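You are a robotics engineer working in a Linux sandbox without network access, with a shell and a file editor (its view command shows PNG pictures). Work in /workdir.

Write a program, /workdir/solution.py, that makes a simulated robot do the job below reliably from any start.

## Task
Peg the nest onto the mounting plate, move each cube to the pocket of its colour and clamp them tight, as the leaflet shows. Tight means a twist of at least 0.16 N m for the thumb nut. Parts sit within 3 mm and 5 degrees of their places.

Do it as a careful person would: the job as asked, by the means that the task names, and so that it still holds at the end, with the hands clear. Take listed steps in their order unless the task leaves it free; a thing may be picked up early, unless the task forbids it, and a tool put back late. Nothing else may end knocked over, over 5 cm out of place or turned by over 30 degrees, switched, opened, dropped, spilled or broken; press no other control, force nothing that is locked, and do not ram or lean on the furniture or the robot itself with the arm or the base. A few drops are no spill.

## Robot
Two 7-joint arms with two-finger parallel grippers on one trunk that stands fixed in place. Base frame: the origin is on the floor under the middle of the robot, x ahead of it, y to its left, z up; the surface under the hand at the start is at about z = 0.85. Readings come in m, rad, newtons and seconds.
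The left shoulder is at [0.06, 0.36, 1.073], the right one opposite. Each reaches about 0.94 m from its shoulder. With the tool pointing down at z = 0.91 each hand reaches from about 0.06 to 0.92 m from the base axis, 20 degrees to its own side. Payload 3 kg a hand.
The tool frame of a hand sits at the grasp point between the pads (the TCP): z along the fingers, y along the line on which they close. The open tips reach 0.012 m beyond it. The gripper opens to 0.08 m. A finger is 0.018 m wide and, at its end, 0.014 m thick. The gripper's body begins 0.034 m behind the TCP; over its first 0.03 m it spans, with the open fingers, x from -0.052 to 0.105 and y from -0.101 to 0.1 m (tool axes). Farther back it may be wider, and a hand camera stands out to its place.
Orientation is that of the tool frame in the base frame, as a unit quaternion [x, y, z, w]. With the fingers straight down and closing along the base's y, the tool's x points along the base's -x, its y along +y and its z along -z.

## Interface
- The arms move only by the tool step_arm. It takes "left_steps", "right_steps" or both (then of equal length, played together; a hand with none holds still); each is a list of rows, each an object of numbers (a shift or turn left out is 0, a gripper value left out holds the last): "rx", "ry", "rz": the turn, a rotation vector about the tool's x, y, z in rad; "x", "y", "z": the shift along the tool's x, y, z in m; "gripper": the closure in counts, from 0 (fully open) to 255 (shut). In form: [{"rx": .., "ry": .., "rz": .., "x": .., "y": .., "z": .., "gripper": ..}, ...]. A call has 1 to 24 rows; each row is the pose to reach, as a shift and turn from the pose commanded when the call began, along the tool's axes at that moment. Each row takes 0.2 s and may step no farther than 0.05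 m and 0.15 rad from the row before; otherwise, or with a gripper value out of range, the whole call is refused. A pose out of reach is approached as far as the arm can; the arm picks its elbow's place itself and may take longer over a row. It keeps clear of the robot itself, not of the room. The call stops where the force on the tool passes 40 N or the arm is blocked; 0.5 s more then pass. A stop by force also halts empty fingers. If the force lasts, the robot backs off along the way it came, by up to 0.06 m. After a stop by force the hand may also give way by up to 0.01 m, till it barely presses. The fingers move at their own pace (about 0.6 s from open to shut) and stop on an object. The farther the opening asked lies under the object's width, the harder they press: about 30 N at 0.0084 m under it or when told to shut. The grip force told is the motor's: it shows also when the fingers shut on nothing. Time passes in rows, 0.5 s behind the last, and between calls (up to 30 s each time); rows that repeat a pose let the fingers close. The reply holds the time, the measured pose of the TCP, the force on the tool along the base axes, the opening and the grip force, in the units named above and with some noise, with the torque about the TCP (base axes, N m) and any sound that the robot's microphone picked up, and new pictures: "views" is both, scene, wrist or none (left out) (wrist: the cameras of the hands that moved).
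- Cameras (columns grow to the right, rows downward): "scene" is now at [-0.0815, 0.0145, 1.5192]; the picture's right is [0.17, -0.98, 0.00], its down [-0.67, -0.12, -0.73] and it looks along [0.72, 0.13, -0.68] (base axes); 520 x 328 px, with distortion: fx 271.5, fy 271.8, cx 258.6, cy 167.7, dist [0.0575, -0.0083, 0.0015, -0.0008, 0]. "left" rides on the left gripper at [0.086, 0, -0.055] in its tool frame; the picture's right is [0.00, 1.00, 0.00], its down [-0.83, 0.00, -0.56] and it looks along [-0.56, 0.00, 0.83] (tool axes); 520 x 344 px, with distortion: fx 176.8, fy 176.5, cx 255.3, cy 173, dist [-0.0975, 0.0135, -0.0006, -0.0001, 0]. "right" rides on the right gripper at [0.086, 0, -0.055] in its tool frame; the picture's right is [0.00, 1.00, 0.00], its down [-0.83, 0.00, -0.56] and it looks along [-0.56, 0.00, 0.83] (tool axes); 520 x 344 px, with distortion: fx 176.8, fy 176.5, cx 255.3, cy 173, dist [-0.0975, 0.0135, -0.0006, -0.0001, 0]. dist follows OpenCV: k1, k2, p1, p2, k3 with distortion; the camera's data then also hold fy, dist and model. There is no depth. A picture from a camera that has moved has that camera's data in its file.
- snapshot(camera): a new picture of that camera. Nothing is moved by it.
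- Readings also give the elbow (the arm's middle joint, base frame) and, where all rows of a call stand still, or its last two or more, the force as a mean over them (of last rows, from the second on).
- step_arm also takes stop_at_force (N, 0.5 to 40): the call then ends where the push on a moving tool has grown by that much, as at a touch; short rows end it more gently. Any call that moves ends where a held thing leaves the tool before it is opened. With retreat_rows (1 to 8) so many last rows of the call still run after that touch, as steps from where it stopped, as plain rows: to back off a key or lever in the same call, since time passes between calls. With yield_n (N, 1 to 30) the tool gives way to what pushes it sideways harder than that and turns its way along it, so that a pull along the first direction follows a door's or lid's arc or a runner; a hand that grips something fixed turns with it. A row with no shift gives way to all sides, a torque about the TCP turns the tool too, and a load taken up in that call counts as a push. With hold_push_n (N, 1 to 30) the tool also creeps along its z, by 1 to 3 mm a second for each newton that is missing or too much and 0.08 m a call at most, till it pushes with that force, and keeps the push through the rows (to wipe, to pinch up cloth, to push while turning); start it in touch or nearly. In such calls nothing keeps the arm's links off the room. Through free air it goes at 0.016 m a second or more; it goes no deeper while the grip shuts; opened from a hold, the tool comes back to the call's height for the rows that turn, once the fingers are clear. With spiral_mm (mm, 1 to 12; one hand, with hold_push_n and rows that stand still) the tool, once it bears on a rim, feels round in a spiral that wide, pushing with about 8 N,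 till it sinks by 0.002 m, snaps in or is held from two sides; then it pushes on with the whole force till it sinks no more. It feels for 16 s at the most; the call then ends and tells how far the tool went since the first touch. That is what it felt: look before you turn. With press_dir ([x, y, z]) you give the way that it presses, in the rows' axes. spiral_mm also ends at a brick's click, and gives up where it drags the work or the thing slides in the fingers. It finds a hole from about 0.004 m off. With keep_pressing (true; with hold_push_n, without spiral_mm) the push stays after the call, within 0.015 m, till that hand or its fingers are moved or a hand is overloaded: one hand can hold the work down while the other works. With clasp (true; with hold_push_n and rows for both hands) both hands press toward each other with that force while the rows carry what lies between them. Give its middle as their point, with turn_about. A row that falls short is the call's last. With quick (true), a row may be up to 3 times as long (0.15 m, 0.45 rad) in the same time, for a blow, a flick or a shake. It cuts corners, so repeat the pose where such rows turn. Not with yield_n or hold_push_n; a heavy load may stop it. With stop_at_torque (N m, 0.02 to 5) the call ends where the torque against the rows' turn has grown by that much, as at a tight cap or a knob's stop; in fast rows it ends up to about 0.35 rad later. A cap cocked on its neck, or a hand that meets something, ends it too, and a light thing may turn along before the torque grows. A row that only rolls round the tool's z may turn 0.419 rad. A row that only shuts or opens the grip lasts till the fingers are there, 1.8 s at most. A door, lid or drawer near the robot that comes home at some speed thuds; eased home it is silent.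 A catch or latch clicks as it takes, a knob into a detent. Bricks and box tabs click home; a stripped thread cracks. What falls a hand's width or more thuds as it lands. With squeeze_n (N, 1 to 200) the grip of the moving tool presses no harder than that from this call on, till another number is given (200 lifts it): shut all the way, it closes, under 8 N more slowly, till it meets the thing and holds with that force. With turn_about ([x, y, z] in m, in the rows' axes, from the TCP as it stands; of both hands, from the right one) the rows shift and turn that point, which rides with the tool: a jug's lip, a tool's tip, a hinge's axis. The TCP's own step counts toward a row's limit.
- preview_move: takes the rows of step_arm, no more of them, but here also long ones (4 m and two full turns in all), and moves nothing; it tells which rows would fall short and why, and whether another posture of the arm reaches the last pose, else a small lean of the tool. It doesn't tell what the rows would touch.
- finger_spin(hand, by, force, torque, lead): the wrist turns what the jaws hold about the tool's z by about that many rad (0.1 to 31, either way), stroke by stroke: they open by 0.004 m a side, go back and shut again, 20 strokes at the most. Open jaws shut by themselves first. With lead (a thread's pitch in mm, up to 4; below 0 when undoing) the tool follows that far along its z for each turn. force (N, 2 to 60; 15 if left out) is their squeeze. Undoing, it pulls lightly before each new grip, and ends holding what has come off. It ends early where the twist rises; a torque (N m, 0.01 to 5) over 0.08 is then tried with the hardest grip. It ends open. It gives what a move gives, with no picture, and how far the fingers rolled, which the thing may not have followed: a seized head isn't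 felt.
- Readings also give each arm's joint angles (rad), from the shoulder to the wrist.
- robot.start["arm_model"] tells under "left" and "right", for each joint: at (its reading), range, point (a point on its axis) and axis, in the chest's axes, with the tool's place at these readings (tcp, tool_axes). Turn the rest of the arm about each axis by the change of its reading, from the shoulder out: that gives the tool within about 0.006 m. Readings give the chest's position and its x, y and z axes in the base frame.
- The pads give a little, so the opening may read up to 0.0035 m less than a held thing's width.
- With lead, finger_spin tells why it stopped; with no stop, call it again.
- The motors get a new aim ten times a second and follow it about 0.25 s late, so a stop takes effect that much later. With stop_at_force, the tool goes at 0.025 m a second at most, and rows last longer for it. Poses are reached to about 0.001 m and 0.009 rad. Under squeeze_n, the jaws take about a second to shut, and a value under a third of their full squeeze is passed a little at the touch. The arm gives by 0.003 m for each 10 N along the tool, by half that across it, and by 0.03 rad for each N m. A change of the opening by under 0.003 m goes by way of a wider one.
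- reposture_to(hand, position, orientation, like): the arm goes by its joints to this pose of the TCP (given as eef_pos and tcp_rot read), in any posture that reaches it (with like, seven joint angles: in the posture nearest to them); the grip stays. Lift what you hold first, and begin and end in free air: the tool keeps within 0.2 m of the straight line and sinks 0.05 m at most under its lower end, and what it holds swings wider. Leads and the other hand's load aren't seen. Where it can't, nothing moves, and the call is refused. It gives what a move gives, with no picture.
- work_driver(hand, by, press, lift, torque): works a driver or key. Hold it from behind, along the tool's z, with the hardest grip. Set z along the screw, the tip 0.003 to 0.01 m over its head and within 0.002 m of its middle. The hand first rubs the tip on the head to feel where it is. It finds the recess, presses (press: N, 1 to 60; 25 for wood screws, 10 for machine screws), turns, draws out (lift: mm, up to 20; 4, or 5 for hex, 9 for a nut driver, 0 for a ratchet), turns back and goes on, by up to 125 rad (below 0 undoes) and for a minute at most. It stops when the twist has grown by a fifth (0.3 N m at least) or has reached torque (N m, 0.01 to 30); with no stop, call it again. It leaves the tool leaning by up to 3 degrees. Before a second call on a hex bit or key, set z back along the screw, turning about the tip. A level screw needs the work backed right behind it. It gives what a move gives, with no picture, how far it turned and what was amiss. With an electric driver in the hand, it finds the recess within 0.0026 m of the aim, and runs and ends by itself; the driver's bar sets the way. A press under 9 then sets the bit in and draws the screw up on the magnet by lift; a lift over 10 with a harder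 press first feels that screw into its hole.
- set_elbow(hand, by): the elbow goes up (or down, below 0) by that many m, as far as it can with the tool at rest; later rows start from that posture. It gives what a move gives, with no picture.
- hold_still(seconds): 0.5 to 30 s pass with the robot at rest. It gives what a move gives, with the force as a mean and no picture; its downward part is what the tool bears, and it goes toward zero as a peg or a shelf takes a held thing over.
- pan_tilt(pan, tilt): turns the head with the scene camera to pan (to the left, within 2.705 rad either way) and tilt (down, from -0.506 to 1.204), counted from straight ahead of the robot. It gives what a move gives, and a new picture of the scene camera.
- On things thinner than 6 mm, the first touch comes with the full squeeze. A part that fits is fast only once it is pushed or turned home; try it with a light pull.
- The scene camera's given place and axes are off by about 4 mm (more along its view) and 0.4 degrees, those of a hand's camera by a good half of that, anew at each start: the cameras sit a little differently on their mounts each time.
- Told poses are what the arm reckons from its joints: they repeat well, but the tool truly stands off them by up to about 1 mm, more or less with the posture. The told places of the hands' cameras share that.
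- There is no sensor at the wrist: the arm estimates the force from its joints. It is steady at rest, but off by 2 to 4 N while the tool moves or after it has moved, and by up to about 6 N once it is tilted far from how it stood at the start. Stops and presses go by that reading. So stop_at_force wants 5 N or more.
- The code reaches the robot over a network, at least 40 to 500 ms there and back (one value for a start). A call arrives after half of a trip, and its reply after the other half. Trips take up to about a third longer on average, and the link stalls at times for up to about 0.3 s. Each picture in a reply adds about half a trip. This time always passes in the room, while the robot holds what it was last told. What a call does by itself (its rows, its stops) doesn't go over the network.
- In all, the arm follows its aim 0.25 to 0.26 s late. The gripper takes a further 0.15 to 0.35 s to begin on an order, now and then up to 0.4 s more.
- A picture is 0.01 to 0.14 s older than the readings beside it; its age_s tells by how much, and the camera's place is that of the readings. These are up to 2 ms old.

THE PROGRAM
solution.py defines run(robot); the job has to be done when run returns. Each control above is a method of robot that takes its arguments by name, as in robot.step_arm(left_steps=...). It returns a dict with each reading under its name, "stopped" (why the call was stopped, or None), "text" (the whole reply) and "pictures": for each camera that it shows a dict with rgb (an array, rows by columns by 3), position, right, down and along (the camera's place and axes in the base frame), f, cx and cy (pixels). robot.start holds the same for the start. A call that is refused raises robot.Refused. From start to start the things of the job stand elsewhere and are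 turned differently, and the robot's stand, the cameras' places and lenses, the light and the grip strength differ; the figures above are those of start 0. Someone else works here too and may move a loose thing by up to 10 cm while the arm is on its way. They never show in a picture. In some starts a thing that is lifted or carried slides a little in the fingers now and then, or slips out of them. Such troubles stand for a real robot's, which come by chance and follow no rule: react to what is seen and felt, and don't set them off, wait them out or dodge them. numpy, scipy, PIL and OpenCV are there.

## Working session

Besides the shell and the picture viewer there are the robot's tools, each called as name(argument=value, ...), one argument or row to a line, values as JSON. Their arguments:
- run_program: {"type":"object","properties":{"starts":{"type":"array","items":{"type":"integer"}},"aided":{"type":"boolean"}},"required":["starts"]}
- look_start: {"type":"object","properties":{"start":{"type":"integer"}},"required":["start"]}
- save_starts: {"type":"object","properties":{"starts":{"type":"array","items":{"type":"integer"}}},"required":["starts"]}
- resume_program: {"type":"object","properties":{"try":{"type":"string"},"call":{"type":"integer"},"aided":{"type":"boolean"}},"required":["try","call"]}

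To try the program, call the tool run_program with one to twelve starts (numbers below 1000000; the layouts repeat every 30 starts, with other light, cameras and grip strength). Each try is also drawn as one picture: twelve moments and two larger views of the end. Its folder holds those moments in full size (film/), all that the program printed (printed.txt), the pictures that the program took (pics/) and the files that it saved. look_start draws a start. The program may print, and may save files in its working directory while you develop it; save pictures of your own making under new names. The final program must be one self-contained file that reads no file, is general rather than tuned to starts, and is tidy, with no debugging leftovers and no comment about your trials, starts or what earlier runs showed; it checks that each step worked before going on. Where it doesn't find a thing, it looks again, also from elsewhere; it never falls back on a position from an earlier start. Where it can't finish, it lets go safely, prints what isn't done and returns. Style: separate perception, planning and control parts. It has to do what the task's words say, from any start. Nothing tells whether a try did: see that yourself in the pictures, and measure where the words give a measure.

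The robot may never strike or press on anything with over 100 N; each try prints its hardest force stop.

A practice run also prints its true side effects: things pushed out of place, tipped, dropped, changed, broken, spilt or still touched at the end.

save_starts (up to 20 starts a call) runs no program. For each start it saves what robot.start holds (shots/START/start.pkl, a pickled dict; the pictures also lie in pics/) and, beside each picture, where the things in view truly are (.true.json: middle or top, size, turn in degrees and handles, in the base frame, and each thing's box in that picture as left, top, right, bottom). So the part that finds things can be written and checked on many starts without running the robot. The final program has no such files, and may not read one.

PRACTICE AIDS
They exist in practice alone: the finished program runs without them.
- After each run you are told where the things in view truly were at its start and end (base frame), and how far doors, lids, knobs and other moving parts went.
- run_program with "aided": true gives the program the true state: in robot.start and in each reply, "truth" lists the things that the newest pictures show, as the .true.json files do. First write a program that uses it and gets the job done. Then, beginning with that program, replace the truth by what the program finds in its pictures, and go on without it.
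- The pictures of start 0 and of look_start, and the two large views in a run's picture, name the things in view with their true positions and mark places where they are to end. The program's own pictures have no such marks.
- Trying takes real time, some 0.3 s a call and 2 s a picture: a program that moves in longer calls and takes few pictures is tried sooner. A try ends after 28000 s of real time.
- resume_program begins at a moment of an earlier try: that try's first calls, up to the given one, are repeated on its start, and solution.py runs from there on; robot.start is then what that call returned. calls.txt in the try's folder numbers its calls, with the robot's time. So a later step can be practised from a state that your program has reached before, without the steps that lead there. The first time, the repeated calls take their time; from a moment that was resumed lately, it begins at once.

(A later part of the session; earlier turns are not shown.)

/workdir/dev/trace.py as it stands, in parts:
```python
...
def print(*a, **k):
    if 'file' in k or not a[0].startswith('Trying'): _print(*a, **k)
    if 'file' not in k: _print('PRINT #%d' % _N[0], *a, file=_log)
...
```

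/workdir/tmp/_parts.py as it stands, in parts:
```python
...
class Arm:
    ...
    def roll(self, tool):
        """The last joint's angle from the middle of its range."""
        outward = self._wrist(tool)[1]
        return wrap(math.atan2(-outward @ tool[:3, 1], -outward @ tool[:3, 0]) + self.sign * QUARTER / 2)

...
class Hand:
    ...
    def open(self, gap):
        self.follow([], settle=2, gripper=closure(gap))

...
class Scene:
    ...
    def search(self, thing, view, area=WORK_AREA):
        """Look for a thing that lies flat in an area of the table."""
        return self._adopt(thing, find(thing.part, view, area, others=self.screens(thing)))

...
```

run_program(
  starts=[67,70,79,66,64,74,83,86,61,82],
  aided=true,
)

```text
start 67: the program ran to its end; ended at 745 s after 209 calls; force stops 0; side effects: none; picture: runs/020_start67/film.png
truly, at the start (base frame, m): cube nest middle [0.541, -0.006, 0.906], turned -72.0 degrees; blue cube middle [0.809, -0.399, 0.875], turned 23.0 degrees; white cube middle [0.944, -0.352, 0.875], turned -77.0 degrees; red cube middle [0.564, -0.484, 0.875], turned -145.0 degrees; blue cube middle [0.837, -0.314, 0.875], turned 84.0 degrees; cross clamp middle [0.607, 0.379, 0.86], turned -43.0 degrees; thumb nut middle [0.526, 0.193, 0.858], turned -130.0 degrees; nest kit tray middle [0.66, 0.16, 0.857], turned -90.0 degrees
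truly, at the end (base frame, m): cube nest middle [0.615, -0.151, 0.907], turned -90.0 degrees; blue cube middle [0.65, -0.117, 0.896], turned 91.0 degrees; white cube middle [0.58, -0.185, 0.896], turned -1.0 degrees; red cube middle [0.65, -0.186, 0.896], turned -90.0 degrees; blue cube middle [0.58, -0.116, 0.896], turned 90.0 degrees; cross clamp middle [0.615, -0.151, 0.931], turned -45.0 degrees; thumb nut middle [0.615, -0.151, 0.949], turned 92.0 degrees
truly, parts that move: feeder power switch turns from -12 (shut) to 12 (open) degrees: -12 at the start, -12 to -12 on the way, -12 at the end; emergency stop button slides from 0 (shut) to 5 (open) mm: 0 at the start, 0 to 0 on the way, 0 at the end
The nut bears a twist of 0.22 N m and stands 0.3 mm over the clamp.
The fixture is built and clamped tight.

start 70: the program ran to its end; ended at 567 s after 192 calls; force stops 0; side effects: none; picture: runs/020_start70/film.png
truly, at the start (base frame, m): cube nest middle [0.659, 0.239, 0.905], turned -90.0 degrees; blue cube middle [0.77, -0.177, 0.875], turned 95.0 degrees; white cube middle [0.52, -0.319, 0.875], turned 102.0 degrees; red cube middle [0.884, -0.19, 0.875], turned 173.0 degrees; blue cube middle [0.555, -0.136, 0.875], turned -116.0 degrees; cross clamp middle [0.673, 0.381, 0.864], turned -48.0 degrees; thumb nut middle [0.536, 0.398, 0.858], turned -42.0 degrees; nest kit tray middle [0.659, 0.326, 0.857], turned -90.0 degrees
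truly, at the end (base frame, m): cube nest middle [0.615, -0.002, 0.907], turned -90.0 degrees; blue cube middle [0.58, 0.034, 0.896], turned 90.0 degrees; white cube middle [0.579, -0.036, 0.896], turned 180.0 degrees; red cube middle [0.65, -0.036, 0.896], turned 180.0 degrees; blue cube middle [0.65, 0.034, 0.896], turned -91.0 degrees; cross clamp middle [0.614, -0.002, 0.931], turned -46.0 degrees; thumb nut middle [0.615, -0.002, 0.949], turned -110.0 degrees; nest kit tray middle [0.659, 0.326, 0.857], turned -90.0 degrees
truly, parts that move: feeder power switch turns from -12 (shut) to 12 (open) degrees: -12 at the start, -12 to -12 on the way, -12 at the end; hopper lid turns from 0 (shut) to 110 (open) degrees: -0 at the start, -0 to -0 on the way, -0 at the end
The nut bears a twist of 0.21 N m and stands -0.8 mm over the clamp.
The fixture is built and clamped tight.

start 79: the program ran to its end; ended at 613 s after 194 calls; force stops 0; side effects: none; picture: runs/020_start79/film.png
truly, at the start (base frame, m): cube nest middle [0.806, 0.117, 0.906], turned -118.0 degrees; blue cube middle [0.906, -0.312, 0.875], turned -27.0 degrees; white cube middle [0.742, -0.184, 0.875], turned -82.0 degrees; red cube middle [0.985, -0.394, 0.875], turned 22.0 degrees; blue cube middle [0.598, -0.447, 0.875], turned 72.0 degrees; cross clamp middle [0.775, 0.315, 0.864], turned -48.0 degrees; thumb nut middle [0.674, 0.52, 0.857], turned 94.0 degrees; nest kit tray middle [0.76, 0.26, 0.857], turned -90.0 degrees
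truly, at the end (base frame, m): cube nest middle [0.715, -0.052, 0.907], turned -90.0 degrees; blue cube middle [0.68, -0.017, 0.896], turned 0.0 degrees; white cube middle [0.68, -0.086, 0.896], turned -90.0 degrees; red cube middle [0.75, -0.087, 0.896], turned 90.0 degrees; blue cube middle [0.75, -0.017, 0.896], turned 90.0 degrees; cross clamp middle [0.715, -0.051, 0.931], turned -45.0 degrees; thumb nut middle [0.715, -0.052, 0.949], turned 33.0 degrees
truly, parts that move: hopper lid turns from 0 (shut) to 110 (open) degrees: -0 at the start, -0 to -0 on the way, -0 at the end
The nut bears a twist of 0.21 N m and stands -0.5 mm over the clamp.
The fixture is built and clamped tight.

start 66: the program ran to its end; ended at 573 s after 207 calls; force stops 0; side effects: none; picture: runs/020_start66/film.png
truly, at the start (base frame, m): cube nest middle [0.609, 0.235, 0.906], turned -158.0 degrees; blue cube middle [0.793, -0.258, 0.875], turned 154.0 degrees; white cube middle [0.97, -0.251, 0.875], turned 156.0 degrees; red cube middle [0.635, -0.225, 0.875], turned -156.0 degrees; blue cube middle [0.528, -0.38, 0.875], turned 15.0 degrees; cross clamp middle [0.656, 0.476, 0.864], turned -48.0 degrees; thumb nut middle [0.81, 0.39, 0.858], turned 123.0 degrees; nest kit tray middle [0.66, 0.36, 0.857], turned -90.0 degrees; cube fixture leaflet middle [0.92, 0.14, 0.983], turned -90.0 degrees
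truly, at the end (base frame, m): cube nest middle [0.615, 0.048, 0.907], turned -90.0 degrees; blue cube middle [0.649, 0.083, 0.896], turned 179.0 degrees; white cube middle [0.58, 0.014, 0.896], turned -179.0 degrees; red cube middle [0.649, 0.013, 0.896], turned -90.0 degrees; blue cube middle [0.58, 0.083, 0.896], turned 90.0 degrees; cross clamp middle [0.615, 0.049, 0.931], turned -45.0 degrees; thumb nut middle [0.615, 0.048, 0.949], turned 121.0 degrees; nest kit tray middle [0.66, 0.36, 0.857], turned -90.0 degrees
truly, parts that move: feeder power switch turns from -12 (shut) to 12 (open) degrees: -12 at the start, -12 to -12 on the way, -12 at the end; emergency stop button slides from 0 (shut) to 5 (open) mm: 0 at the start, 0 to 0 on the way, 0 at the end
The nut bears a twist of 0.27 N m and stands 0.4 mm over the clamp.
The fixture is built and clamped tight.

start 64: the program ran to its end; ended at 595 s after 169 calls; force stops 0; side effects: none; picture: runs/020_start64/film.png
truly, at the start (base frame, m): cube nest middle [0.621, 0.237, 0.906], turned 7.0 degrees; blue cube middle [0.73, -0.288, 0.875], turned 16.0 degrees; white cube middle [0.817, -0.197, 0.875], turned -59.0 degrees; red cube middle [0.535, -0.277, 0.875], turned 7.0 degrees; blue cube middle [0.814, -0.38, 0.875], turned -63.0 degrees; cross clamp middle [0.675, 0.415, 0.864], turned -48.0 degrees; thumb nut middle [0.804, 0.386, 0.858], turned 73.0 degrees; nest kit tray middle [0.66, 0.359, 0.857], turned -90.0 degrees; cube fixture leaflet middle [0.92, 0.14, 0.983], turned -90.0 degrees
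truly, at the end (base frame, m): cube nest middle [0.615, 0.048, 0.907], turned -90.0 degrees; blue cube middle [0.579, 0.084, 0.896], turned 90.0 degrees; white cube middle [0.58, 0.014, 0.896], turned 0.0 degrees; red cube middle [0.65, 0.013, 0.896], turned 0.0 degrees; blue cube middle [0.649, 0.083, 0.896], turned 0.0 degrees; cross clamp middle [0.614, 0.048, 0.931], turned -46.0 degrees; thumb nut middle [0.615, 0.048, 0.949], turned 5.0 degrees; nest kit tray middle [0.66, 0.359, 0.857], turned -90.0 degrees
truly, parts that move: feeder power switch turns from -12 (shut) to 12 (open) degrees: -12 at the start, -12 to -12 on the way, -12 at the end
The nut bears a twist of 0.26 N m and stands -0.2 mm over the clamp.
The fixture is built and clamped tight.

start 74: the program ran to its end; ended at 771 s after 213 calls; force stops 0; side effects: none; picture: runs/020_start74/film.png
truly, at the start (base frame, m): cube nest middle [0.788, 0.209, 0.906], turned 67.0 degrees; blue cube middle [0.94, -0.367, 0.875], turned -48.0 degrees; white cube middle [0.749, -0.402, 0.875], turned 134.0 degrees; red cube middle [0.678, -0.259, 0.875], turned 108.0 degrees; blue cube middle [0.829, -0.205, 0.875], turned -5.0 degrees; cross clamp middle [0.775, 0.415, 0.864], turned -48.0 degrees; thumb nut middle [0.657, 0.475, 0.858], turned 160.0 degrees; nest kit tray middle [0.76, 0.36, 0.857], turned -90.0 degrees
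truly, at the end (base frame, m): cube nest middle [0.715, 0.049, 0.907], turned -90.0 degrees; blue cube middle [0.68, 0.083, 0.896], turned -1.0 degrees; white cube middle [0.68, 0.014, 0.896], turned 180.0 degrees; red cube middle [0.749, 0.014, 0.896], turned 179.0 degrees; blue cube middle [0.75, 0.083, 0.896], turned 0.0 degrees; cross clamp middle [0.715, 0.049, 0.931], turned -43.0 degrees; thumb nut middle [0.715, 0.049, 0.949], turned 95.0 degrees; nest kit tray middle [0.76, 0.36, 0.857], turned -90.0 degrees
truly, parts that move: hopper lid turns from 0 (shut) to 110 (open) degrees: -0 at the start, -0 to -0 on the way, -0 at the end
The nut bears a twist of 0.28 N m and stands 0.1 mm over the clamp.
The fixture is built and clamped tight.

start 83: the program ran to its end; ended at 785 s after 251 calls; force stops 0; side effects: none; picture: runs/020_start83/film.png
truly, at the start (base frame, m): cube nest middle [0.734, 0.121, 0.906], turned -88.0 degrees; blue cube middle [0.922, -0.374, 0.875], turned 107.0 degrees; white cube middle [0.803, -0.154, 0.875], turned 136.0 degrees; red cube middle [0.812, -0.313, 0.875], turned -73.0 degrees; blue cube middle [0.922, -0.236, 0.875], turned -6.0 degrees; cross clamp middle [0.691, 0.331, 0.864], turned 28.0 degrees; thumb nut middle [0.605, 0.147, 0.858], turned -77.0 degrees; nest kit tray middle [0.71, 0.26, 0.857], turned -90.0 degrees; feeder power switch middle [1.021, 0.308, 0.964], turned to -12.0 degrees (shut -12.0, open 12.0); cube fixture leaflet middle [0.97, 0.04, 0.983], turned -90.0 degrees
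truly, at the end (base frame, m): cube nest middle [0.665, -0.052, 0.907], turned -90.0 degrees; blue cube middle [0.701, -0.017, 0.896], turned 179.0 degrees; white cube middle [0.63, -0.086, 0.896], turned 89.0 degrees; red cube middle [0.7, -0.087, 0.896], turned -1.0 degrees; blue cube middle [0.63, -0.016, 0.896], turned -1.0 degrees; cross clamp middle [0.665, -0.051, 0.931], turned 45.0 degrees; thumb nut middle [0.665, -0.052, 0.949], turned 44.0 degrees
truly, parts that move: feeder power switch turns from -12 (shut) to 12 (open) degrees: -12 at the start, -12 to -12 on the way, -12 at the end
The nut bears a twist of 0.13 N m and stands 0.3 mm over the clamp.
The nut bears a twist of 0.20 N m and stands 0.3 mm over the clamp.
The fixture is built and clamped tight.

start 86: the program ran to its end; ended at 749 s after 273 calls; force stops 0; side effects: none; picture: runs/020_start86/film.png
truly, at the start (base frame, m): cube nest middle [0.72, 0.271, 0.906], turned 39.0 degrees; blue cube middle [0.958, -0.142, 0.875], turned -179.0 degrees; white cube middle [0.731, -0.13, 0.875], turned -91.0 degrees; red cube middle [0.686, -0.266, 0.875], turned 84.0 degrees; blue cube middle [0.589, -0.274, 0.875], turned 12.0 degrees; cross clamp middle [0.725, 0.465, 0.864], turned -48.0 degrees; thumb nut middle [0.559, 0.256, 0.858], turned -67.0 degrees; nest kit tray middle [0.71, 0.41, 0.857], turned -90.0 degrees; cube fixture leaflet middle [0.97, 0.19, 0.983], turned -90.0 degrees
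truly, at the end (base frame, m): cube nest middle [0.665, 0.098, 0.907], turned -90.0 degrees; blue cube middle [0.63, 0.134, 0.896], turned 180.0 degrees; white cube middle [0.629, 0.064, 0.896], turned -90.0 degrees; red cube middle [0.7, 0.063, 0.896], turned 90.0 degrees; blue cube middle [0.7, 0.133, 0.896], turned -1.0 degrees; cross clamp middle [0.664, 0.098, 0.931], turned -45.0 degrees; thumb nut middle [0.665, 0.098, 0.949], turned -79.0 degrees; nest kit tray middle [0.71, 0.41, 0.857], turned -90.0 degrees
The nut bears a twist of 0.20 N m and stands -0.3 mm over the clamp.
The fixture is built and clamped tight.

start 61: the program ran to its end; ended at 593 s after 195 calls; force stops 0; side effects: none; picture: runs/020_start61/film.png
truly, at the start (base frame, m): cube nest middle [0.65, 0.217, 0.906], turned -162.0 degrees; blue cube middle [0.725, -0.27, 0.875], turned -178.0 degrees; white cube middle [0.84, -0.264, 0.875], turned -107.0 degrees; red cube middle [0.681, -0.135, 0.875], turned -66.0 degrees; blue cube middle [0.885, -0.375, 0.875], turned -41.0 degrees; cross clamp middle [0.675, 0.415, 0.864], turned -48.0 degrees; thumb nut middle [0.534, 0.542, 0.858], turned 146.0 degrees; nest kit tray middle [0.66, 0.361, 0.857], turned -90.0 degrees
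truly, at the end (base frame, m): cube nest middle [0.615, 0.048, 0.907], turned -90.0 degrees; blue cube middle [0.65, 0.084, 0.896], turned 180.0 degrees; white cube middle [0.58, 0.014, 0.896], turned -90.0 degrees; red cube middle [0.649, 0.014, 0.896], turned 0.0 degrees; blue cube middle [0.58, 0.084, 0.896], turned 0.0 degrees; cross clamp middle [0.615, 0.049, 0.931], turned -46.0 degrees; thumb nut middle [0.615, 0.048, 0.949], turned 98.0 degrees; nest kit tray middle [0.66, 0.361, 0.857], turned -90.0 degrees
truly, parts that move: feeder power switch turns from -12 (shut) to 12 (open) degrees: -12 at the start, -12 to -12 on the way, -12 at the end
The nut bears a twist of 0.20 N m and stands -0.2 mm over the clamp.
The fixture is built and clamped tight.

start 82: the program ran to its end; ended at 770 s after 238 calls; force stops 0; side effects: none; picture: runs/020_start82/film.png
truly, at the start (base frame, m): cube nest middle [0.71, 0.123, 0.905], turned -90.0 degrees; blue cube middle [0.885, -0.387, 0.875], turned 117.0 degrees; white cube middle [0.771, -0.496, 0.875], turned 85.0 degrees; red cube middle [0.593, -0.452, 0.875], turned -64.0 degrees; blue cube middle [0.881, -0.295, 0.875], turned 72.0 degrees; cross clamp middle [0.731, 0.296, 0.864], turned -32.0 degrees; thumb nut middle [0.676, 0.02, 0.857], turned -17.0 degrees; nest kit tray middle [0.71, 0.21, 0.857], turned -90.0 degrees
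truly, at the end (base frame, m): cube nest middle [0.665, -0.101, 0.907], turned -90.0 degrees; blue cube middle [0.701, -0.066, 0.896], turned -180.0 degrees; white cube middle [0.631, -0.136, 0.896], turned -180.0 degrees; red cube middle [0.7, -0.136, 0.896], turned 0.0 degrees; blue cube middle [0.63, -0.065, 0.896], turned 90.0 degrees; cross clamp middle [0.665, -0.101, 0.931], turned -45.0 degrees; thumb nut middle [0.676, 0.02, 0.857], turned -17.0 degrees
truly, parts that move: feeder power switch turns from -12 (shut) to 12 (open) degrees: -12 at the start, -12 to -12 on the way, -12 at the end
Giving up: too many tries
Not done: the thumb nut is not in place; the thumb nut is not tight.
```

```bash
cd /workdir; cp -r dev/parts tmp/parts_v2; for d in runs/020_*; do echo "== $d"; grep -E "^PRINT" $d/log.txt | grep Trying | cut -c7-100 | uniq -f1 -c | head -12; grep -c spiral $d/log.txt; done
```

```text
== runs/020_start61
      1 #151 Trying again: the fingers missed the thumb nut
      1 #153 Trying again: the thumb nut is not where it was
1
== runs/020_start64
1
== runs/020_start66
0
== runs/020_start67
      1 #164 Trying again: the fingers missed the thumb nut
      1 #166 Trying again: the thumb nut is not where it was
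0
== runs/020_start70
      1 #131 Trying again: the left hand was stopped on its way
1
== runs/020_start74
      1 #151 Trying again: the left hand was stopped on its way
0
== runs/020_start79
0
== runs/020_start82
     10 #155 Trying again: there is no way to take the thumb nut
0
== runs/020_start83
1
== runs/020_start86
     18 #85 Trying again: the right hand was stopped on its way
      1 #192 Trying again: the red cube does not go in
2
```

```bash
cd /workdir && python3 dev/lg.py 020_start86 76 92; echo ...; python3 dev/lg.py 020_start86 108 126 | cut -c1-150
```

```text
#76 snap L
   fit blue cube (0.7001 0.1329 0.9207 y0.0 t0.8) d [-0.9 -0.8 0.9] q 0.90/1.00 n171 inhand multi v1 err [ 2.1 -0.4 -0.3] dyaw 0.0 tt 0
   fit nest (0.6664 0.0975 0.8650 y-0.1 t0.0) d [ 0.5 -1.1 -0. ] q 0.87/1.00 n94 inplace v1 err [ 1.4 -1.5 0.5] dyaw -0.1 tt 0
#77 step L 7r t171.4 [0.7011 0.1342 0.9296] F [1.2 -1.1 1.6] Tz -0.09 gap 0.0495 28.4
#78 step L 11r feel t174.3 [0.7012 0.1334 0.9168] F [-0.2 0.1 5.2] Tz -0.14 gap 0.0495 28.1
LETGO blue cube (0.7025 0.1326 0.8714 y-0.3 t0.1) vs seat [ 0.6 -0.3  0.4]
#79 step L 3r g77 t176.6 [0.7012 0.1335 0.9168] F [1.1 -0.1 -0.3] Tz -0.14 gap 0.0554 0.1
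#80 step L 7r t178.7 [0.7007 0.1338 0.9849] F [0.5 0.0 -0.9] Tz -0.09 gap 0.0554 0.0
#81 snap L
   fit blue cube (0.7019 0.1338 0.8708 y-0.5 t0.5) d [-0. 0.8 -0.2] q 0.84/1.00 n147 seated v1 err [ 1. -0.4 -0.2] dyaw -0.5 tt 0
#82 step L 19r t183.7 [0.4486 0.479 1.1503] F [1.5 -0.7 -1.8] Tz -0.17 gap 0.0554 0.1
#83 step R 21r g0 t188.6 [ 0.8873 -0.2095 0.9913] F [-0.9 1.6 0.5] Tz -0.07 gap 0.0799 0.0
#84 snap R
   fit blue cube (0.9601 -0.1410 0.8489 y0.2 t0.0) d [-1.7 6.8 -1.4] q 0.72/1.00 n126 v1 err [ 2.1 1. -1.1] dyaw -0.8 tt 0
   fit white cube (0.7313 -0.1294 0.8504 y-0.9 t0.0) d [-1.8 1. 0.8] q 0.85/1.00 n94 v1 err [0.3 0.6 0.4] dyaw 0.1 tt 0
#85 step R 22r g0 t190.8 [ 0.886 -0.2013 0.9841] F [-0.7 0.1 -0.3] Tz -0.16 gap 0.0799 0.0
PRINT #85 Trying again: the right hand was stopped on its way
#86 step R 6r g0 t193.9 [ 0.885 -0.2033 0.9902] F [-1.7 1.1 0.3] Tz 0.0 gap 0.0799 0.1
#87 snap R
   fit blue cube (0.9617 -0.1403 0.8477 y-0.5 t0.0) d [ 1.6 0.7 -1.1] q 0.85/1.00 n126 v1 err [ 3.7 1.7 -2.3] dyaw -1.5 tt 0
   fit white cube (0.7313 -0.1295 0.8505 y-0.9 t0.1) d [ 0.1 -0.1 0.1] q 0.83/1.00 n104 v1 err [0.4 0.5 0.5] dyaw 0.1 tt 0
#88 step R 21r g0 t196.0 [ 0.885 -0.1961 0.983 ] F [-0.8 -0.3 -0.2] Tz -0.05 gap 0.0799 0.1
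PRINT #88 Trying again: the right hand was stopped on its way
#89 step R 7r g0 t198.2 [ 0.8871 -0.2031 0.9888] F [-1.8 -0.3 0.6] Tz -0.09 gap 0.0799 0.0
#90 snap R
   fit blue cube (0.9626 -0.1395 0.8469 y-0.8 t0.1) d [ 0.9 0.8 -0.8] q 0.87/1.00 n126 v1 err [ 4.5 2.5 -3.1] dyaw -1.8 tt 0
   fit white cube (0.7313 -0.1294 0.8505 y-1.0 t0.1) d [-0. 0.1 -0. ] q 0.86/1.00 n99 v1 err [0.4 0.6 0.5] dyaw 0.0 tt 0
#91 step R 21r g0 t200.4 [ 0.8855 -0.1951 0.9818] F [-2.0 0.6 1.3] Tz -0.07 gap 0.0799 0.0
PRINT #91 Trying again: the right hand was stopped on its way
#92 step R 6r g0 t202.8 [ 0.888 -0.2029 0.9875] F [-1.9 0.4 0.7] Tz -0.06 gap 0.0799 0.1
...
#108 snap R
   fit blue cube (0.9631 -0.1392 0.8465 y-0.9 t0.1) d [ 0.8 0.2 -0.5] q 0.88/1.00 n126 v1 err [ 5. 2.8 -3.5] dyaw -1.9 tt 0
   fit white cube (0.7310 -0.1293 0.8505 y-0.8 t0.3) d [-0. 0.1 -0.2] q 0.86/1.00 n97 v1 err [0.2 0.8 0.5] dyaw 0.2 tt 0
#109 step R 17r g0 t233.2 [ 0.8918 -0.1379 0.9455] F [-2.1 1.6 1.4] Tz -0.14 gap 0.0799 0.1
#110 snap R
   fit blue cube (0.9621 -0.1424 0.8499 y1.8 t0.1) d [-1. -3.2 3.4] q 0.89/1.00 n140 v1 err [ 4. -0.4 -0.1] dyaw 0.8 tt 0
   fit blue cube (0.9623 -0.1421 0.8502 y2.1 t1.5) d [0.2 0.3 0.3] q 0.76/1.00 n266 any multi v2 err [ 3.6 -0.3 0.2] dyaw 1.1 tt 0
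   fit blue cube (0.9625 -0.1421 0.8502 y2.1 t1.5) d [0.2 0. 0. ] q 0.93/1.00 n140 inplace v1 err [ 3.8 -0.3 0.2] dyaw 1.1 tt 0
PICK blue cube (0.9623 -0.1421 0.8502 y2.1 t0.0) right lean 0.87 skew 0.00 open 0.080 cost 21.2 [-0.0105  0.      0.046 ]
#111 step R 24r g0 t237.6 [ 0.8916 -0.1398 1.0377] F [-1.4 0.7 0.2] Tz -0.23 gap 0.0799 0.0
#112 step R 22r g0 t238.5 [ 0.8908 -0.1394 1.0387] F [-1.6 1.0 -0.1] Tz -0.16 gap 0.0799 0.1
PRINT #112 Trying again: the right hand was stopped on its way
#113 step R 7r g0 t240.8 [ 0.8873 -0.2045 0.99 ] F [-2.4 0.1 0.9] Tz -0.06 gap 0.0799 0.0
#114 snap R
   fit blue cube (0.9610 -0.1409 0.8486 y-0.1 t0.0) d [-1.3 1.1 -1.6] q 0.75/1.00 n126 v1 err [ 3. 1.1 -1.4] dyaw -1.1 tt 0
   fit white cube (0.7312 -0.1294 0.8506 y-0.9 t0.3) d [ 0.2 -0.2 0.1] q 0.86/1.00 n101 v1 err [0.4 0.6 0.6] dyaw 0.1 tt 0
#115 step R 21r g0 t242.8 [ 0.8873 -0.1974 0.9839] F [-2.3 0.0 0.1] Tz -0.13 gap 0.0799 0.1
PRINT #115 Trying again: the right hand was stopped on its way
#116 step R 6r g0 t245.0 [ 0.8858 -0.2036 0.9899] F [-2.2 0.8 1.5] Tz -0.23 gap 0.0799 0.1
#117 snap R
   fit blue cube (0.9620 -0.1401 0.8471 y-0.7 t0.0) d [ 1. 0.8 -1.5] q 0.86/1.00 n126 v1 err [ 4. 1.8 -2.9] dyaw -1.7 tt 0
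   fit white cube (0.7310 -0.1296 0.8504 y-0.9 t0.3) d [-0.2 -0.2 -0.2] q 0.84/1.00 n101 v1 err [0.2 0.4 0.4] dyaw 0.1 tt 0
#118 step R 21r g0 t246.8 [ 0.8852 -0.1944 0.9829] F [-1.7 1.3 0.7] Tz -0.08 gap 0.0799 0.1
PRINT #118 Trying again: the right hand was stopped on its way
#119 step R 7r g0 t249.3 [ 0.8872 -0.2023 0.9875] F [-0.5 2.7 0.5] Tz -0.26 gap 0.0799 0.0
#120 snap R
   fit blue cube (0.9628 -0.1395 0.8466 y-0.8 t0.1) d [ 0.8 0.7 -0.5] q 0.86/1.00 n126 v1 err [ 4.8 2.5 -3.4] dyaw -1.8 tt 0
   fit white cube (0.7312 -0.1295 0.8505 y-0.9 t0.3) d [0.1 0.1 0.1] q 0.87/1.00 n99 v1 err [0.3 0.6 0.5] dyaw 0.1 tt 0
#121 step R 17r g0 t253.9 [ 0.8922 -0.1395 0.9455] F [-1.8 -0.1 1.3] Tz 0.07 gap 0.0799 0.1
#122 snap R
   fit blue cube (0.9618 -0.1424 0.8500 y1.5 t0.1) d [-1. -2.9 3.4] q 0.89/1.00 n140 v1 err [ 3.8 -0.4 -0. ] dyaw 0.5 tt 0
   fit blue cube (0.9613 -0.1423 0.8502 y0.9 t1.6) d [-0.5 0. 0.3] q 0.76/1.00 n266 any multi v2 err [ 2.6 -0.4 0.2] dyaw -0.1 tt 0
   fit blue cube (0.9618 -0.1423 0.8502 y1.1 t1.6) d [ 0.5 0. -0. ] q 0.94/1.00 n140 inplace v1 err [ 3.1 -0.4 0.2] dyaw 0.1 tt 0
PICK blue cube (0.9613 -0.1423 0.8502 y0.9 t0.0) right lean 0.87 skew 0.00 open 0.080 cost 20.8 [-0.0105  0.      0.046 ]
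#123 step R 24r g0 t257.9 [ 0.8917 -0.141 1.0386] F [-1.8 1.2 0.4] Tz -0.13 gap 0.0799 0.0
#124 step R 22r g0 t258.8 [ 0.891 -0.1414 1.0386] F [-1.1 1.7 0.3] Tz -0.21 gap 0.0799 0.1
PRINT #124 Trying again: the right hand was stopped on its way
#125 step R 7r g0 t261.2 [ 0.8863 -0.2048 0.9914] F [-2.0 0.4 0.7] Tz -0.04 gap 0.0799 0.0
#126 snap R
   fit blue cube (0.9602 -0.1411 0.8487 y0.1 t0.0) d [-1.1 1.2 -1.5] q 0.74/1.00 n126 v1 err [ 2.2 0.9 -1.3] dyaw -0.9 tt 0
   fit white cube (0.7310 -0.1293 0.8504 y-1.0 t0.4) d [-0.2 0.2 -0.1] q 0.83/1.00 n103 v1 err [0.2 0.7 0.4] dyaw 0.0 tt 0
```

```bash
cd /workdir && python3 dev/lg.py 020_start70 128 142; echo; python3 dev/lg.py 020_start74 148 160; echo; python3 dev/lg.py 020_start82 150 160
```

```text
#128 step L 5r t269.5 [0.6744 0.3798 0.9213] F [-0.4 -0.2 -0.6] Tz 0.03 gap 0.0595 0.2
#129 step L 13r feel t272.7 [0.6745 0.3798 0.877 ] F [0.1 0.0 0.5] Tz -0.03 gap 0.0595 0.0
#130 step L 1r g255 t274.1 [0.6745 0.3798 0.8769] F [0.6 -0.2 0.6] Tz -0.08 gap 0.0274 34.8
#131 step L 20r t276.3 [0.6606 0.2894 0.9566] F [-1.7 -1.0 0.2] Tz -0.13 gap 0.0 26.7 stopped in row 8 (left hand): the held thing left the tool; the commanded pose is now the measured 
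PRINT #131 Trying again: the left hand was stopped on its way
#132 step L 4r t277.8 [0.6606 0.2905 0.9567] F [-1.0 1.4 -0.6] Tz -0.13 gap 0.0 26.9
#133 step L 6r t279.6 [0.6603 0.2904 1.0163] F [0.1 0.4 0.8] Tz -0.19 gap 0.0 27.6
#134 step L 6r g0 t281.4 [0.6102 0.3549 1.0433] F [0.3 0.6 -0.3] Tz -0.21 gap 0.0799 0.1
#135 snap L
   fit cross clamp (0.6515 0.3497 0.8527 y41.1 t0.7) d [0. 0. 0.] q 0.80/1.00 n217 found v1 err [ 0.4 -0.2 -1.3] dyaw 0.1 tt 0
   nofind cross clamp
   nofind cross clamp
   nofind cross clamp
   nofind cross clamp
   nofind cross clamp
   nofind cross clamp
#136 step L 10r g64 t285.0 [0.6271 0.3479 0.9636] F [-0.3 0.3 0.8] Tz -0.07 gap 0.06 0.1
#137 snap L
   fit cross clamp (0.6506 0.3501 0.8545 y41.0 t0.6) d [-0.8 0.4 1.8] q 0.71/1.00 n301 v1 err [-0.4 0.2 0.5] dyaw -0.0 tt 0
   fit thumb nut (0.5353 0.4002 0.8513 y-0.5 t8.5) d [-1.8 0.5 0.5] q 0.87/0.98 n112 v1 err [-0.5 1.1 1.3] dyaw 41.5 tt 0
#138 step L 10r g64 t288.0 [0.6517 0.349 0.9469] F [-0.3 0.7 0.3] Tz -0.17 gap 0.06 0.1
#139 snap L
   fit cross clamp (0.6509 0.3507 0.8548 y40.6 t0.5) d [0.2 0.5 0.3] q 0.71/1.00 n304 v1 err [-0.2 0.7 0.8] dyaw -0.4 tt 0
   fit thumb nut (0.5363 0.4007 0.8517 y-0.4 t8.9) d [1.1 0.5 0.4] q 0.83/1.00 n70 v1 err [0.4 1.5 1.6] dyaw 41.6 tt 0
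   fit cross clamp (0.6511 0.3504 0.8544 y41.0 t0.8) d [ 0.2 -0.2 -0.4] q 0.71/1.00 n605 any multi v2 err [-0.1 0.5 0.4] dyaw -0.0 tt 0
   fit cross clamp (0.6511 0.3505 0.8544 y40.9 t0.8) d [0.1 0.1 0. ] q 0.70/1.00 n304 inplace v1 err [-0. 0.5 0.4] dyaw -0.1 tt 0
PICK cross clamp (0.6511 0.3504 0.8544 y41.0 t0.0) left lean 0.00 skew 0.00 open 0.060 cost 1.4 [0.     0.     0.0225]
#140 step L 4r g64 t290.2 [0.6517 0.3489 0.9495] F [0.6 2.0 -0.8] Tz -0.27 gap 0.06 0.0
#141 step L 5r t291.8 [0.6521 0.3489 0.9213] F [-0.1 1.5 -0.6] Tz -0.09 gap 0.06 0.1
#142 step L 13r feel t295.1 [0.6523 0.3492 0.8767] F [0.0 0.7 -0.1] Tz -0.19 gap 0.06 0.0

#148 step L 5r t313.0 [0.7759 0.4147 0.9215] F [0.2 -0.6 0.2] Tz 0.25 gap 0.0595 0.1
#149 step L 13r feel t316.2 [0.7757 0.4153 0.8764] F [-0.3 -1.3 -1.1] Tz 0.3 gap 0.0595 0.1
#150 step L 1r g255 t317.9 [0.7757 0.4153 0.8765] F [-0.3 -1.4 -1.1] Tz 0.31 gap 0.0276 28.1
#151 step L 19r t319.8 [0.7644 0.3505 0.9491] F [-0.2 -0.7 -1.3] Tz 0.03 gap 0.0 19.4 stopped in row 7 (left hand): the held thing left the tool; the commanded pose is now the measured 
PRINT #151 Trying again: the left hand was stopped on its way
#152 step L 4r t321.2 [0.7649 0.3508 0.9512] F [-1.0 -0.2 -0.3] Tz 0.1 gap 0.0 19.9
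#153 step L 7r t323.2 [0.7648 0.3507 1.0104] F [-0.4 -0.5 -1.0] Tz 0.15 gap 0.0 19.3
#154 step L 6r g0 t325.0 [0.7085 0.4104 1.0437] F [0.0 -0.3 -1.0] Tz 0.09 gap 0.0794 0.0
#155 snap L
   fit cross clamp (0.7736 0.4155 0.8535 y45.6 t0.6) d [0. 0. 0.] q 0.86/1.00 n206 found v1 err [ 0.5 -0.4 -0.5] dyaw 0.6 tt 0
   nofind cross clamp
   nofind cross clamp
   nofind cross clamp
   nofind cross clamp
   nofind cross clamp
   nofind cross clamp
#156 step L 10r g64 t328.5 [0.7479 0.4139 0.9637] F [0.7 -0.6 0.0] Tz 0.15 gap 0.0595 0.1
#157 snap L
   fit cross clamp (0.7730 0.4162 0.8541 y45.4 t0.6) d [-0.5 0.7 0.6] q 0.81/1.00 n301 v1 err [-0.1 0.2 0.1] dyaw 0.4 tt 0
   fit thumb nut (0.6565 0.4757 0.8504 y-0.0 t4.9) d [-0.3 -0.1 0.2] q 0.87/1.00 n115 v1 err [-0.4 0. 0.4] dyaw 20.0 tt 0
#158 step L 10r g64 t331.4 [0.7734 0.4149 0.9482] F [-0.4 -0.2 -1.4] Tz -0.05 gap 0.0595 0.1
#159 snap L
   fit cross clamp (0.7731 0.4169 0.8545 y45.5 t0.3) d [0.1 0.7 0.4] q 0.70/1.00 n304 v1 err [0.1 0.9 0.5] dyaw 0.5 tt 0
   fit cross clamp (0.7734 0.4165 0.8538 y45.7 t0.7) d [ 0.3 -0.4 -0.7] q 0.77/1.00 n605 any multi v2 err [ 0.3 0.5 -0.2] dyaw 0.7 tt 0
   fit cross clamp (0.7735 0.4167 0.8538 y45.7 t0.7) d [0.1 0.2 0. ] q 0.70/1.00 n304 inplace v1 err [ 0.3 0.7 -0.2] dyaw 0.7 tt 0
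PICK cross clamp (0.7734 0.4165 0.8538 y45.7 t0.0) left lean 0.00 skew 0.00 open 0.060 cost 1.3 [0.     0.     0.0225]
#160 step L 4r g64 t333.4 [0.7742 0.4164 0.9482] F [-0.2 -0.5 -1.1] Tz 0.02 gap 0.0595 0.1

#150 step L 7r t380.9 [ 0.6644 -0.0989 0.9855] F [0.3 1.2 -0.7] Tz 0.07 gap 0.0277 21.6
#151 step L 24r feel t386.7 [ 0.6648 -0.0994 0.9501] F [-0.1 -3.1 1.2] Tz 0.08 gap 0.0277 22.0
#152 step L 7r feel t389.5 [ 0.6648 -0.0997 0.9434] F [-2.0 -0.2 0.4] Tz 0.01 gap 0.0277 22.4 stopped in row 7 (left hand): TOUCH; the commanded pose now lies on the row's line as far along
LETGO cross clamp (0.6646 -0.1008 0.9215 y45.4 t0.3) vs seat [-0.  -0.6  0.5]
#153 step L 3r g147 t391.4 [ 0.6647 -0.0986 0.9431] F [0.1 -0.6 1.4] Tz 0.02 gap 0.0336 0.3
#154 step L 7r t394.0 [ 0.6657 -0.099 1.0151] F [-1.2 1.1 -1.2] Tz -0.17 gap 0.0336 0.1
#155 snap L
   fit cross clamp (0.6640 -0.1007 0.9209 y45.6 t0.4) d [-0.6 -0.6 0. ] q 0.57/0.98 n300 seated v1 err [-1. 0.2 -0.1] dyaw 0.6 tt 0
PRINT #155 Trying again: there is no way to take the thumb nut
#156 step L 21r t404.8 [0.461 0.4548 1.1449] F [-0.1 -1.3 -0.9] Tz 0.01 gap 0.0336 0.1
#157 step L 4r t406.6 [0.452 0.4808 1.1507] F [-1.0 0.6 0.6] Tz -0.03 gap 0.0336 0.1
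#158 step R 20r g0 t411.7 [ 0.6608 -0.0596 1.0439] F [-1.0 0.3 1.2] Tz 0.15 gap 0.0795 0.1
#159 snap R
   fit thumb nut (0.6749 0.0207 0.8501 y-0.0 t8.9) d [0. 0. 0.] q 0.75/1.00 n71 found v1 err [-2. -0.1 1. ] dyaw 17.0 tt 17
   ...6 fits, best: thumb nut (0.6749 0.0207 0.8501 y-0.0 t8.9) d [0. 0. 0.] q 0.75/1.00 n71 found v1 err [-2. -0.1 1. ] dyaw 17.0 tt 17
   nofind thumb nut
#160 step R 20r t422.3 [ 0.4498 -0.4805 1.1499] F [1.0 0.7 0.0] Tz 0.15 gap 0.0795 0.0
```

```bash
cd /workdir && for s in 61 64 70 83 86; do for n in $(grep spiral_mm runs/020_start$s/log.txt | cut -d' ' -f1 | tr -d '#'); do echo "== $s"; python3 dev/lg.py 020_start$s $((n-3)) $((n+3)) | cut -c1-175; done; done
```

```text
== 61
#164 snap L
   fit thumb nut (0.6170 0.0497 0.9979 y-67.6 t0.2) d [0.4 0.3 0.5] q 0.82/1.00 n139 inhand multi v1 err [ 1. -2.2 -0.1] dyaw 9.4 tt 2
   fit cross clamp (0.6151 0.0487 0.9208 y44.6 t0.0) d [ 0. -0.4 0. ] q 0.55/0.97 n338 inplace v1 err [ 0.1 -1.3 -0.2] dyaw -0.4 tt 0
#165 step L 6r t366.3 [0.6151 0.0496 0.9819] F [0.1 2.4 -0.3] Tz -0.18 gap 0.0267 42.6
#166 step L 11r feel t368.8 [0.615 0.0496 0.976 ] F [-0.5 1.8 1.1] Tz -0.06 gap 0.0267 43.1 stopped in row 8 (left hand): TOUCH; the commanded pose now lies on the row's line 
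#167 step L 5r spiral t371.4 [0.6148 0.0481 0.9677] F [-1.3 -0.5 2.0] Tz -0.19 gap 0.0266 43.0 the left tool went since the first touch: [-0.0002 -0.0013 -0.0084] | stopped in
LETGO thumb nut (0.6151 0.0470 0.9488 y-67.9 t0.2) vs seat [-0.  -1.7 -1. ]
#168 step L 3r g150 t373.1 [0.6148 0.0481 0.9677] F [-1.5 0.4 0.6] Tz -0.16 gap 0.0326 0.0
#169 step L 7r t375.2 [0.615 0.0484 1.0392] F [0.1 1.3 -0.6] Tz -0.31 gap 0.0326 0.1
#170 snap L
   fit thumb nut (0.6148 0.0489 0.9498 y-67.9 t0.2) d [-0.3 0.2 0. ] q 0.87/1.00 n125 seated v1 err [-0.2 -0.1 0.8] dyaw 8.1 tt 0
== 64
#137 snap L
   fit thumb nut (0.6140 0.0503 0.9993 y-67.5 t0.3) d [ 0.6 -0.9 -0.6] q 0.82/1.00 n135 inhand multi v1 err [ 1.1 -2.7 -1.7] dyaw 17.5 tt 1
   fit cross clamp (0.6150 0.0495 0.9209 y44.8 t0.0) d [ 0. -0.4 0. ] q 0.54/0.96 n330 inplace v1 err [ 0. -0.5 -0.1] dyaw -0.2 tt 0
#138 step L 7r t341.0 [0.6139 0.052 0.9826] F [-3.7 -0.4 -0.1] Tz 0.12 gap 0.0262 40.0
#139 step L 11r feel t343.6 [0.6142 0.0517 0.975 ] F [-1.9 0.9 2.1] Tz 0.08 gap 0.0262 39.8 stopped in row 8 (left hand): TOUCH; the commanded pose now lies on the row's line 
#140 step L 5r spiral t349.8 [0.6143 0.0478 0.9669] F [-2.0 0.7 2.9] Tz 0.16 gap 0.0262 40.7 the left tool went since the first touch: [0.0001 -0.0037 -0.0083] | stopped in ro
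LETGO thumb nut (0.6154 0.0457 0.9473 y-67.6 t0.4) vs seat [ 0.4 -3.8 -2.6]
#141 step L 3r g150 t351.8 [0.6142 0.0478 0.9669] F [-2.8 0.6 2.3] Tz 0.09 gap 0.0332 0.0
#142 step L 7r t354.1 [0.6139 0.0479 1.0387] F [-2.1 -1.3 2.2] Tz 0.04 gap 0.0332 0.1
#143 snap L
   fit thumb nut (0.6136 0.0490 0.9498 y-67.7 t0.1) d [-1.5 -0.5 -0.1] q 0.84/1.00 n125 seated v1 err [-0.4 1. 0.8] dyaw 17.3 tt 0
== 70
#161 snap L
   fit thumb nut (0.6158 -0.0003 0.9987 y-67.5 t0.4) d [ 0.8 -1.1 0.5] q 0.78/1.00 n143 inhand multi v1 err [-0.1 -0.3 -0.3] dyaw 40.5 tt 0
   fit cross clamp (0.6157 0.0001 0.9208 y44.9 t0.0) d [ 0.1 -0.3 0. ] q 0.50/0.96 n341 inplace v1 err [-0.3 1.1 -0.2] dyaw -0.1 tt 0
#162 step L 6r t343.3 [ 0.6157 -0.0008 0.9779] F [-0.3 -0.4 -0.7] Tz -0.22 gap 0.0266 34.9
#163 step L 11r feel t345.5 [ 0.6162 -0.001 0.9723] F [1.0 0.9 -0.1] Tz -0.12 gap 0.0264 35.4 stopped in row 8 (left hand): TOUCH; the commanded pose now lies on the row's lin
#164 step L 5r spiral t349.7 [ 0.6147 -0.0026 0.964 ] F [-1.2 -0.2 -0.1] Tz 0.1 gap 0.0264 34.8 the left tool went since the first touch: [-0.0015 -0.0016 -0.0083] | stopped i
LETGO thumb nut (0.6146 -0.0020 0.9487 y-67.9 t0.1) vs seat [-1.1 -2.1 -1.2]
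#165 step L 3r g150 t351.3 [ 0.6147 -0.0026 0.964 ] F [-1.6 0.5 0.8] Tz 0.08 gap 0.0334 0.1
#166 step L 7r t353.4 [ 0.6149 -0.0025 1.0357] F [-0.5 0.2 -0.4] Tz -0.23 gap 0.0334 0.1
#167 snap L
   fit thumb nut (0.6141 -0.0000 0.9497 y-67.6 t0.2) d [-1.6 -0.1 -0.1] q 0.78/1.00 n130 seated v1 err [0.1 1. 0.7] dyaw 36.4 tt 0
== 83
#163 snap L
   fit thumb nut (0.6639 -0.0516 0.9965 y-66.7 t0.6) d [-0.8 -1. -0.8] q 0.90/1.00 n140 inhand multi v1 err [ 1. -0.7 -0.5] dyaw -11.7 tt 0
   fit cross clamp (0.6658 -0.0506 0.9209 y45.4 t0.0) d [ 0.5 -0.8 0. ] q 0.49/0.98 n339 inplace v1 err [ 0.8 0.4 -0.1] dyaw -0.6 tt 0
#164 step L 6r t389.1 [ 0.6648 -0.0496 0.9794] F [1.2 -0.4 -1.4] Tz 0.01 gap 0.0267 35.9
#165 step L 11r feel t391.7 [ 0.6647 -0.0495 0.973 ] F [0.5 0.6 0.3] Tz 0.12 gap 0.0263 35.3 stopped in row 9 (left hand): TOUCH; the commanded pose now lies on the row's line
#166 step L 5r spiral t396.5 [ 0.6641 -0.0516 0.9646] F [-0.6 -0.8 0.8] Tz 0.04 gap 0.0263 36.4 the left tool went since the first touch: [-0.0005 -0.0019 -0.0083] | stopped i
LETGO thumb nut (0.6653 -0.0524 0.9480 y-67.3 t0.1) vs seat [-0.5 -1.8 -1.8]
#167 step L 3r g150 t398.4 [ 0.6641 -0.0516 0.9646] F [-0.9 -0.7 0.0] Tz 0.07 gap 0.0333 0.1
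#168 step L 7r t400.6 [ 0.6637 -0.0513 1.0365] F [-0.8 -0.8 -0.5] Tz 0.05 gap 0.0333 0.1
#169 snap L
   fit thumb nut (0.6644 -0.0500 0.9498 y-67.1 t0.3) d [-1.4 0.5 -0.1] q 0.81/1.00 n128 seated v1 err [0.4 0.9 0.8] dyaw -18.1 tt 0
== 86
#42 snap L
   fit nest (0.6641 0.0971 0.9151 y0.8 t0.4) d [-2.5 -1.4 -0.1] q 0.91/1.00 n253 inhand multi v1 err [ 0.2 -1.2 0.6] dyaw -0.2 tt 1
#43 step L 6r t95.8 [0.6661 0.0997 0.9451] F [3.6 1.1 -2.7] Tz -0.04 gap 0.0119 28.4
#44 step L 12r feel t98.2 [0.6662 0.0994 0.938 ] F [4.1 1.2 0.3] Tz -0.13 gap 0.0119 27.7 stopped in row 9 (left hand): TOUCH; the commanded pose now lies on the row's line as
#45 step L 5r spiral t100.8 [0.6659 0.099 0.9299] F [3.4 0.5 2.0] Tz -0.24 gap 0.0119 28.1 the left tool went since the first touch: [-0.0001 0.0 -0.0076] | stopped in row 5 (
LETGO nest (0.6659 0.0981 0.8643 y-0.0 t0.6) vs seat [ 0.  -0.5 -0.7]
#46 step L 3r g198 t102.5 [0.6659 0.099 0.9299] F [3.0 0.1 0.3] Tz -0.11 gap 0.0178 0.1
#47 step L 7r t104.5 [0.6659 0.0988 1.0019] F [1.4 1.2 -3.6] Tz -0.21 gap 0.0178 0.1
#48 snap L
   fit nest (0.6657 0.0987 0.8649 y-0.1 t0.7) d [-0.2 0.1 -0.1] q 0.91/1.00 n233 seated v1 err [ 0.4 -0.7 0.4] dyaw -0.1 tt 0
== 86
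#188 snap R
   fit red cube (0.7032 0.0623 0.9187 y89.1 t0.8) d [ 0.6 -0.9 0.5] q 0.94/1.00 n176 inhand multi v1 err [ 0.3 -0.3 0.7] dyaw 0.1 tt 0
   fit nest (0.6660 0.0997 0.8650 y-0.4 t0.0) d [-0.6 0.7 0. ] q 1.00/1.00 n80 inplace v1 err [1. 0.7 0.5] dyaw -0.4 tt 0
#189 step R 6r t387.0 [0.7007 0.0639 0.9299] F [-1.4 1.4 0.7] Tz -0.04 gap 0.0492 27.8
#190 step R 11r feel t389.4 [0.7007 0.0643 0.9244] F [-0.9 1.0 1.5] Tz -0.09 gap 0.0492 27.7 stopped in row 8 (right hand): TOUCH; the commanded pose now lies on the row's lin
#191 step R 5r spiral t406.7 [0.6984 0.0658 0.9242] F [0.8 -2.3 6.2] Tz 0.2 gap 0.0492 27.6 the right tool went since the first touch: [-0.0022 0.0015 -0.0001]
#192 step R 8r t408.9 [0.6964 0.0669 0.9595] F [1.2 1.5 -1.4] Tz -0.17 gap 0.0492 27.3
PRINT #192 Trying again: the red cube does not go in
#193 step R 4r t410.4 [0.6964 0.0669 0.9595] F [1.0 1.5 -1.4] Tz -0.17 gap 0.0492 27.5
#194 step R 10r t413.2 [0.7007 0.0646 0.9649] F [-0.9 0.8 -0.4] Tz -0.08 gap 0.0492 27.3
```

```bash
cd /workdir && cat > dev/tw.py <<'EOF'
import sys,re
for d in sys.argv[1:]:
    L=open(d+'/log.txt').read().split('\n'); o=[]; on=False
    for i,l in enumerate(L):
        if l.startswith('#') and 'finger_spin' in l:
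            on=True; r=L[i+1]; m=re.search(r'rolled[^|]*|roll[^|]*',r)
            o.append('\n  SPIN z%s Tz%s %s\n   '%(re.search(r'\[\s*\S+\s+\S+\s+(\S+?)\s*\]',r).group(1),re.search(r'T \[\S+ \S+ (\S+)\]',r).group(1),r.split('gap')[1][12:230]))
        elif on and l.startswith('#') and 'snapshot' in l: on=False
        elif on and l.startswith('#'):
            o.append(('G' if ' g255' in l else '')+re.search(r'T \[\S+ \S+ (\S+)\]',L[i+1]).group(1))
    print(d,' '.join(o))
EOF
python3 dev/tw.py runs/020_start83 runs/020_start61 runs/020_start86 runs/020_start64 runs/020_start66
```

```text
runs/020_start83 
  SPIN z0.9608 Tz0.07 ingers rolled: 18.151 | strokes: 7
    
  SPIN z0.9576 Tz0.02 fingers rolled: 15.882 | strokes: 6
    
  SPIN z0.9567 Tz-0.02 fingers rolled: 7.575 | strokes: 5 | stopped: the twist at the wrist rose to the torque asked for
    0.06 0.07 G0.07 0.12 0.06 0.14 0.2 0.11 0.12 0.18 0.12 0.14 0.1 0.08 0.06 0.06 0.09 0.14 0.06 0.16 0.08 0.07 0.12 0.04 0.06 0.09 0.05 0.14 0.06 0.13 0.1 0.07 0.03 0.04 0.01 -0.06 -0.04 -0.12 -0.09 -0.1 -0.1 -0.1 -0.11 -0.03 0.0 -0.07 
  SPIN z0.9556 Tz-0.04 fingers rolled: 11.606 | strokes: 7 | stopped: the twist at the wrist rose to the torque asked for
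    -0.07 -0.08 G-0.02 0.09 0.11 0.12 -0.03 -0.03 0.07
runs/020_start61 
  SPIN z0.9604 Tz-0.28 fingers rolled: 19.199 | strokes: 7
    
  SPIN z0.9583 Tz-0.08 fingers rolled: 15.708 | strokes: 6
    
  SPIN z0.9587 Tz-0.09 fingers rolled: 4.032 | strokes: 4 | stopped: the twist at the wrist rose to the torque asked for
    -0.04 -0.03 G-0.06 -0.02 -0.03 0.09 0.17 -0.11 -0.24 -0.18
runs/020_start86 
  SPIN z0.9624 Tz-0.13 fingers rolled: 19.199 | strokes: 7
    
  SPIN z0.9601 Tz-0.16 fingers rolled: 15.533 | strokes: 6
    
  SPIN z0.9601 Tz-0.11 fingers rolled: 3.578 | strokes: 5 | stopped: the twist at the wrist rose to the torque asked for
    -0.11 -0.09 G-0.11 -0.06 -0.04 -0.13 0.01 0.11 0.02 -0.08 -0.01
runs/020_start64 
  SPIN z0.9627 Tz-0.03 fingers rolled: 19.373 | strokes: 7
    
  SPIN z0.9608 Tz0.07 fingers rolled: 15.533 | strokes: 6
    
  SPIN z0.961 Tz-0.02 fingers rolled: 6.929 | strokes: 5 | stopped: the twist at the wrist rose to the torque asked for
    0.0 -0.06 G0.0 0.02 0.03 0.02 0.11 0.2 0.03 -0.07 0.04
runs/020_start66 
  SPIN z0.9604 Tz0.13 fingers rolled: 19.199 | strokes: 7
    
  SPIN z0.9568 Tz0.06 fingers rolled: 15.708 | strokes: 6
    
  SPIN z0.9575 Tz0.02 fingers rolled: 6.37 | strokes: 5 | stopped: the twist at the wrist rose to the torque asked for
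    0.11 0.12 G0.13 0.14 0.22 0.18 0.17 0.14 0.15 0.13 0.14 0.13 0.06 0.05 0.12 0.11 0.11 0.07 0.0 -0.01 0.07 0.1 0.1 0.13 0.16 0.15 0.19 0.18 0.22 0.22 0.24 0.27 0.39 0.07 0.02 0.02
```

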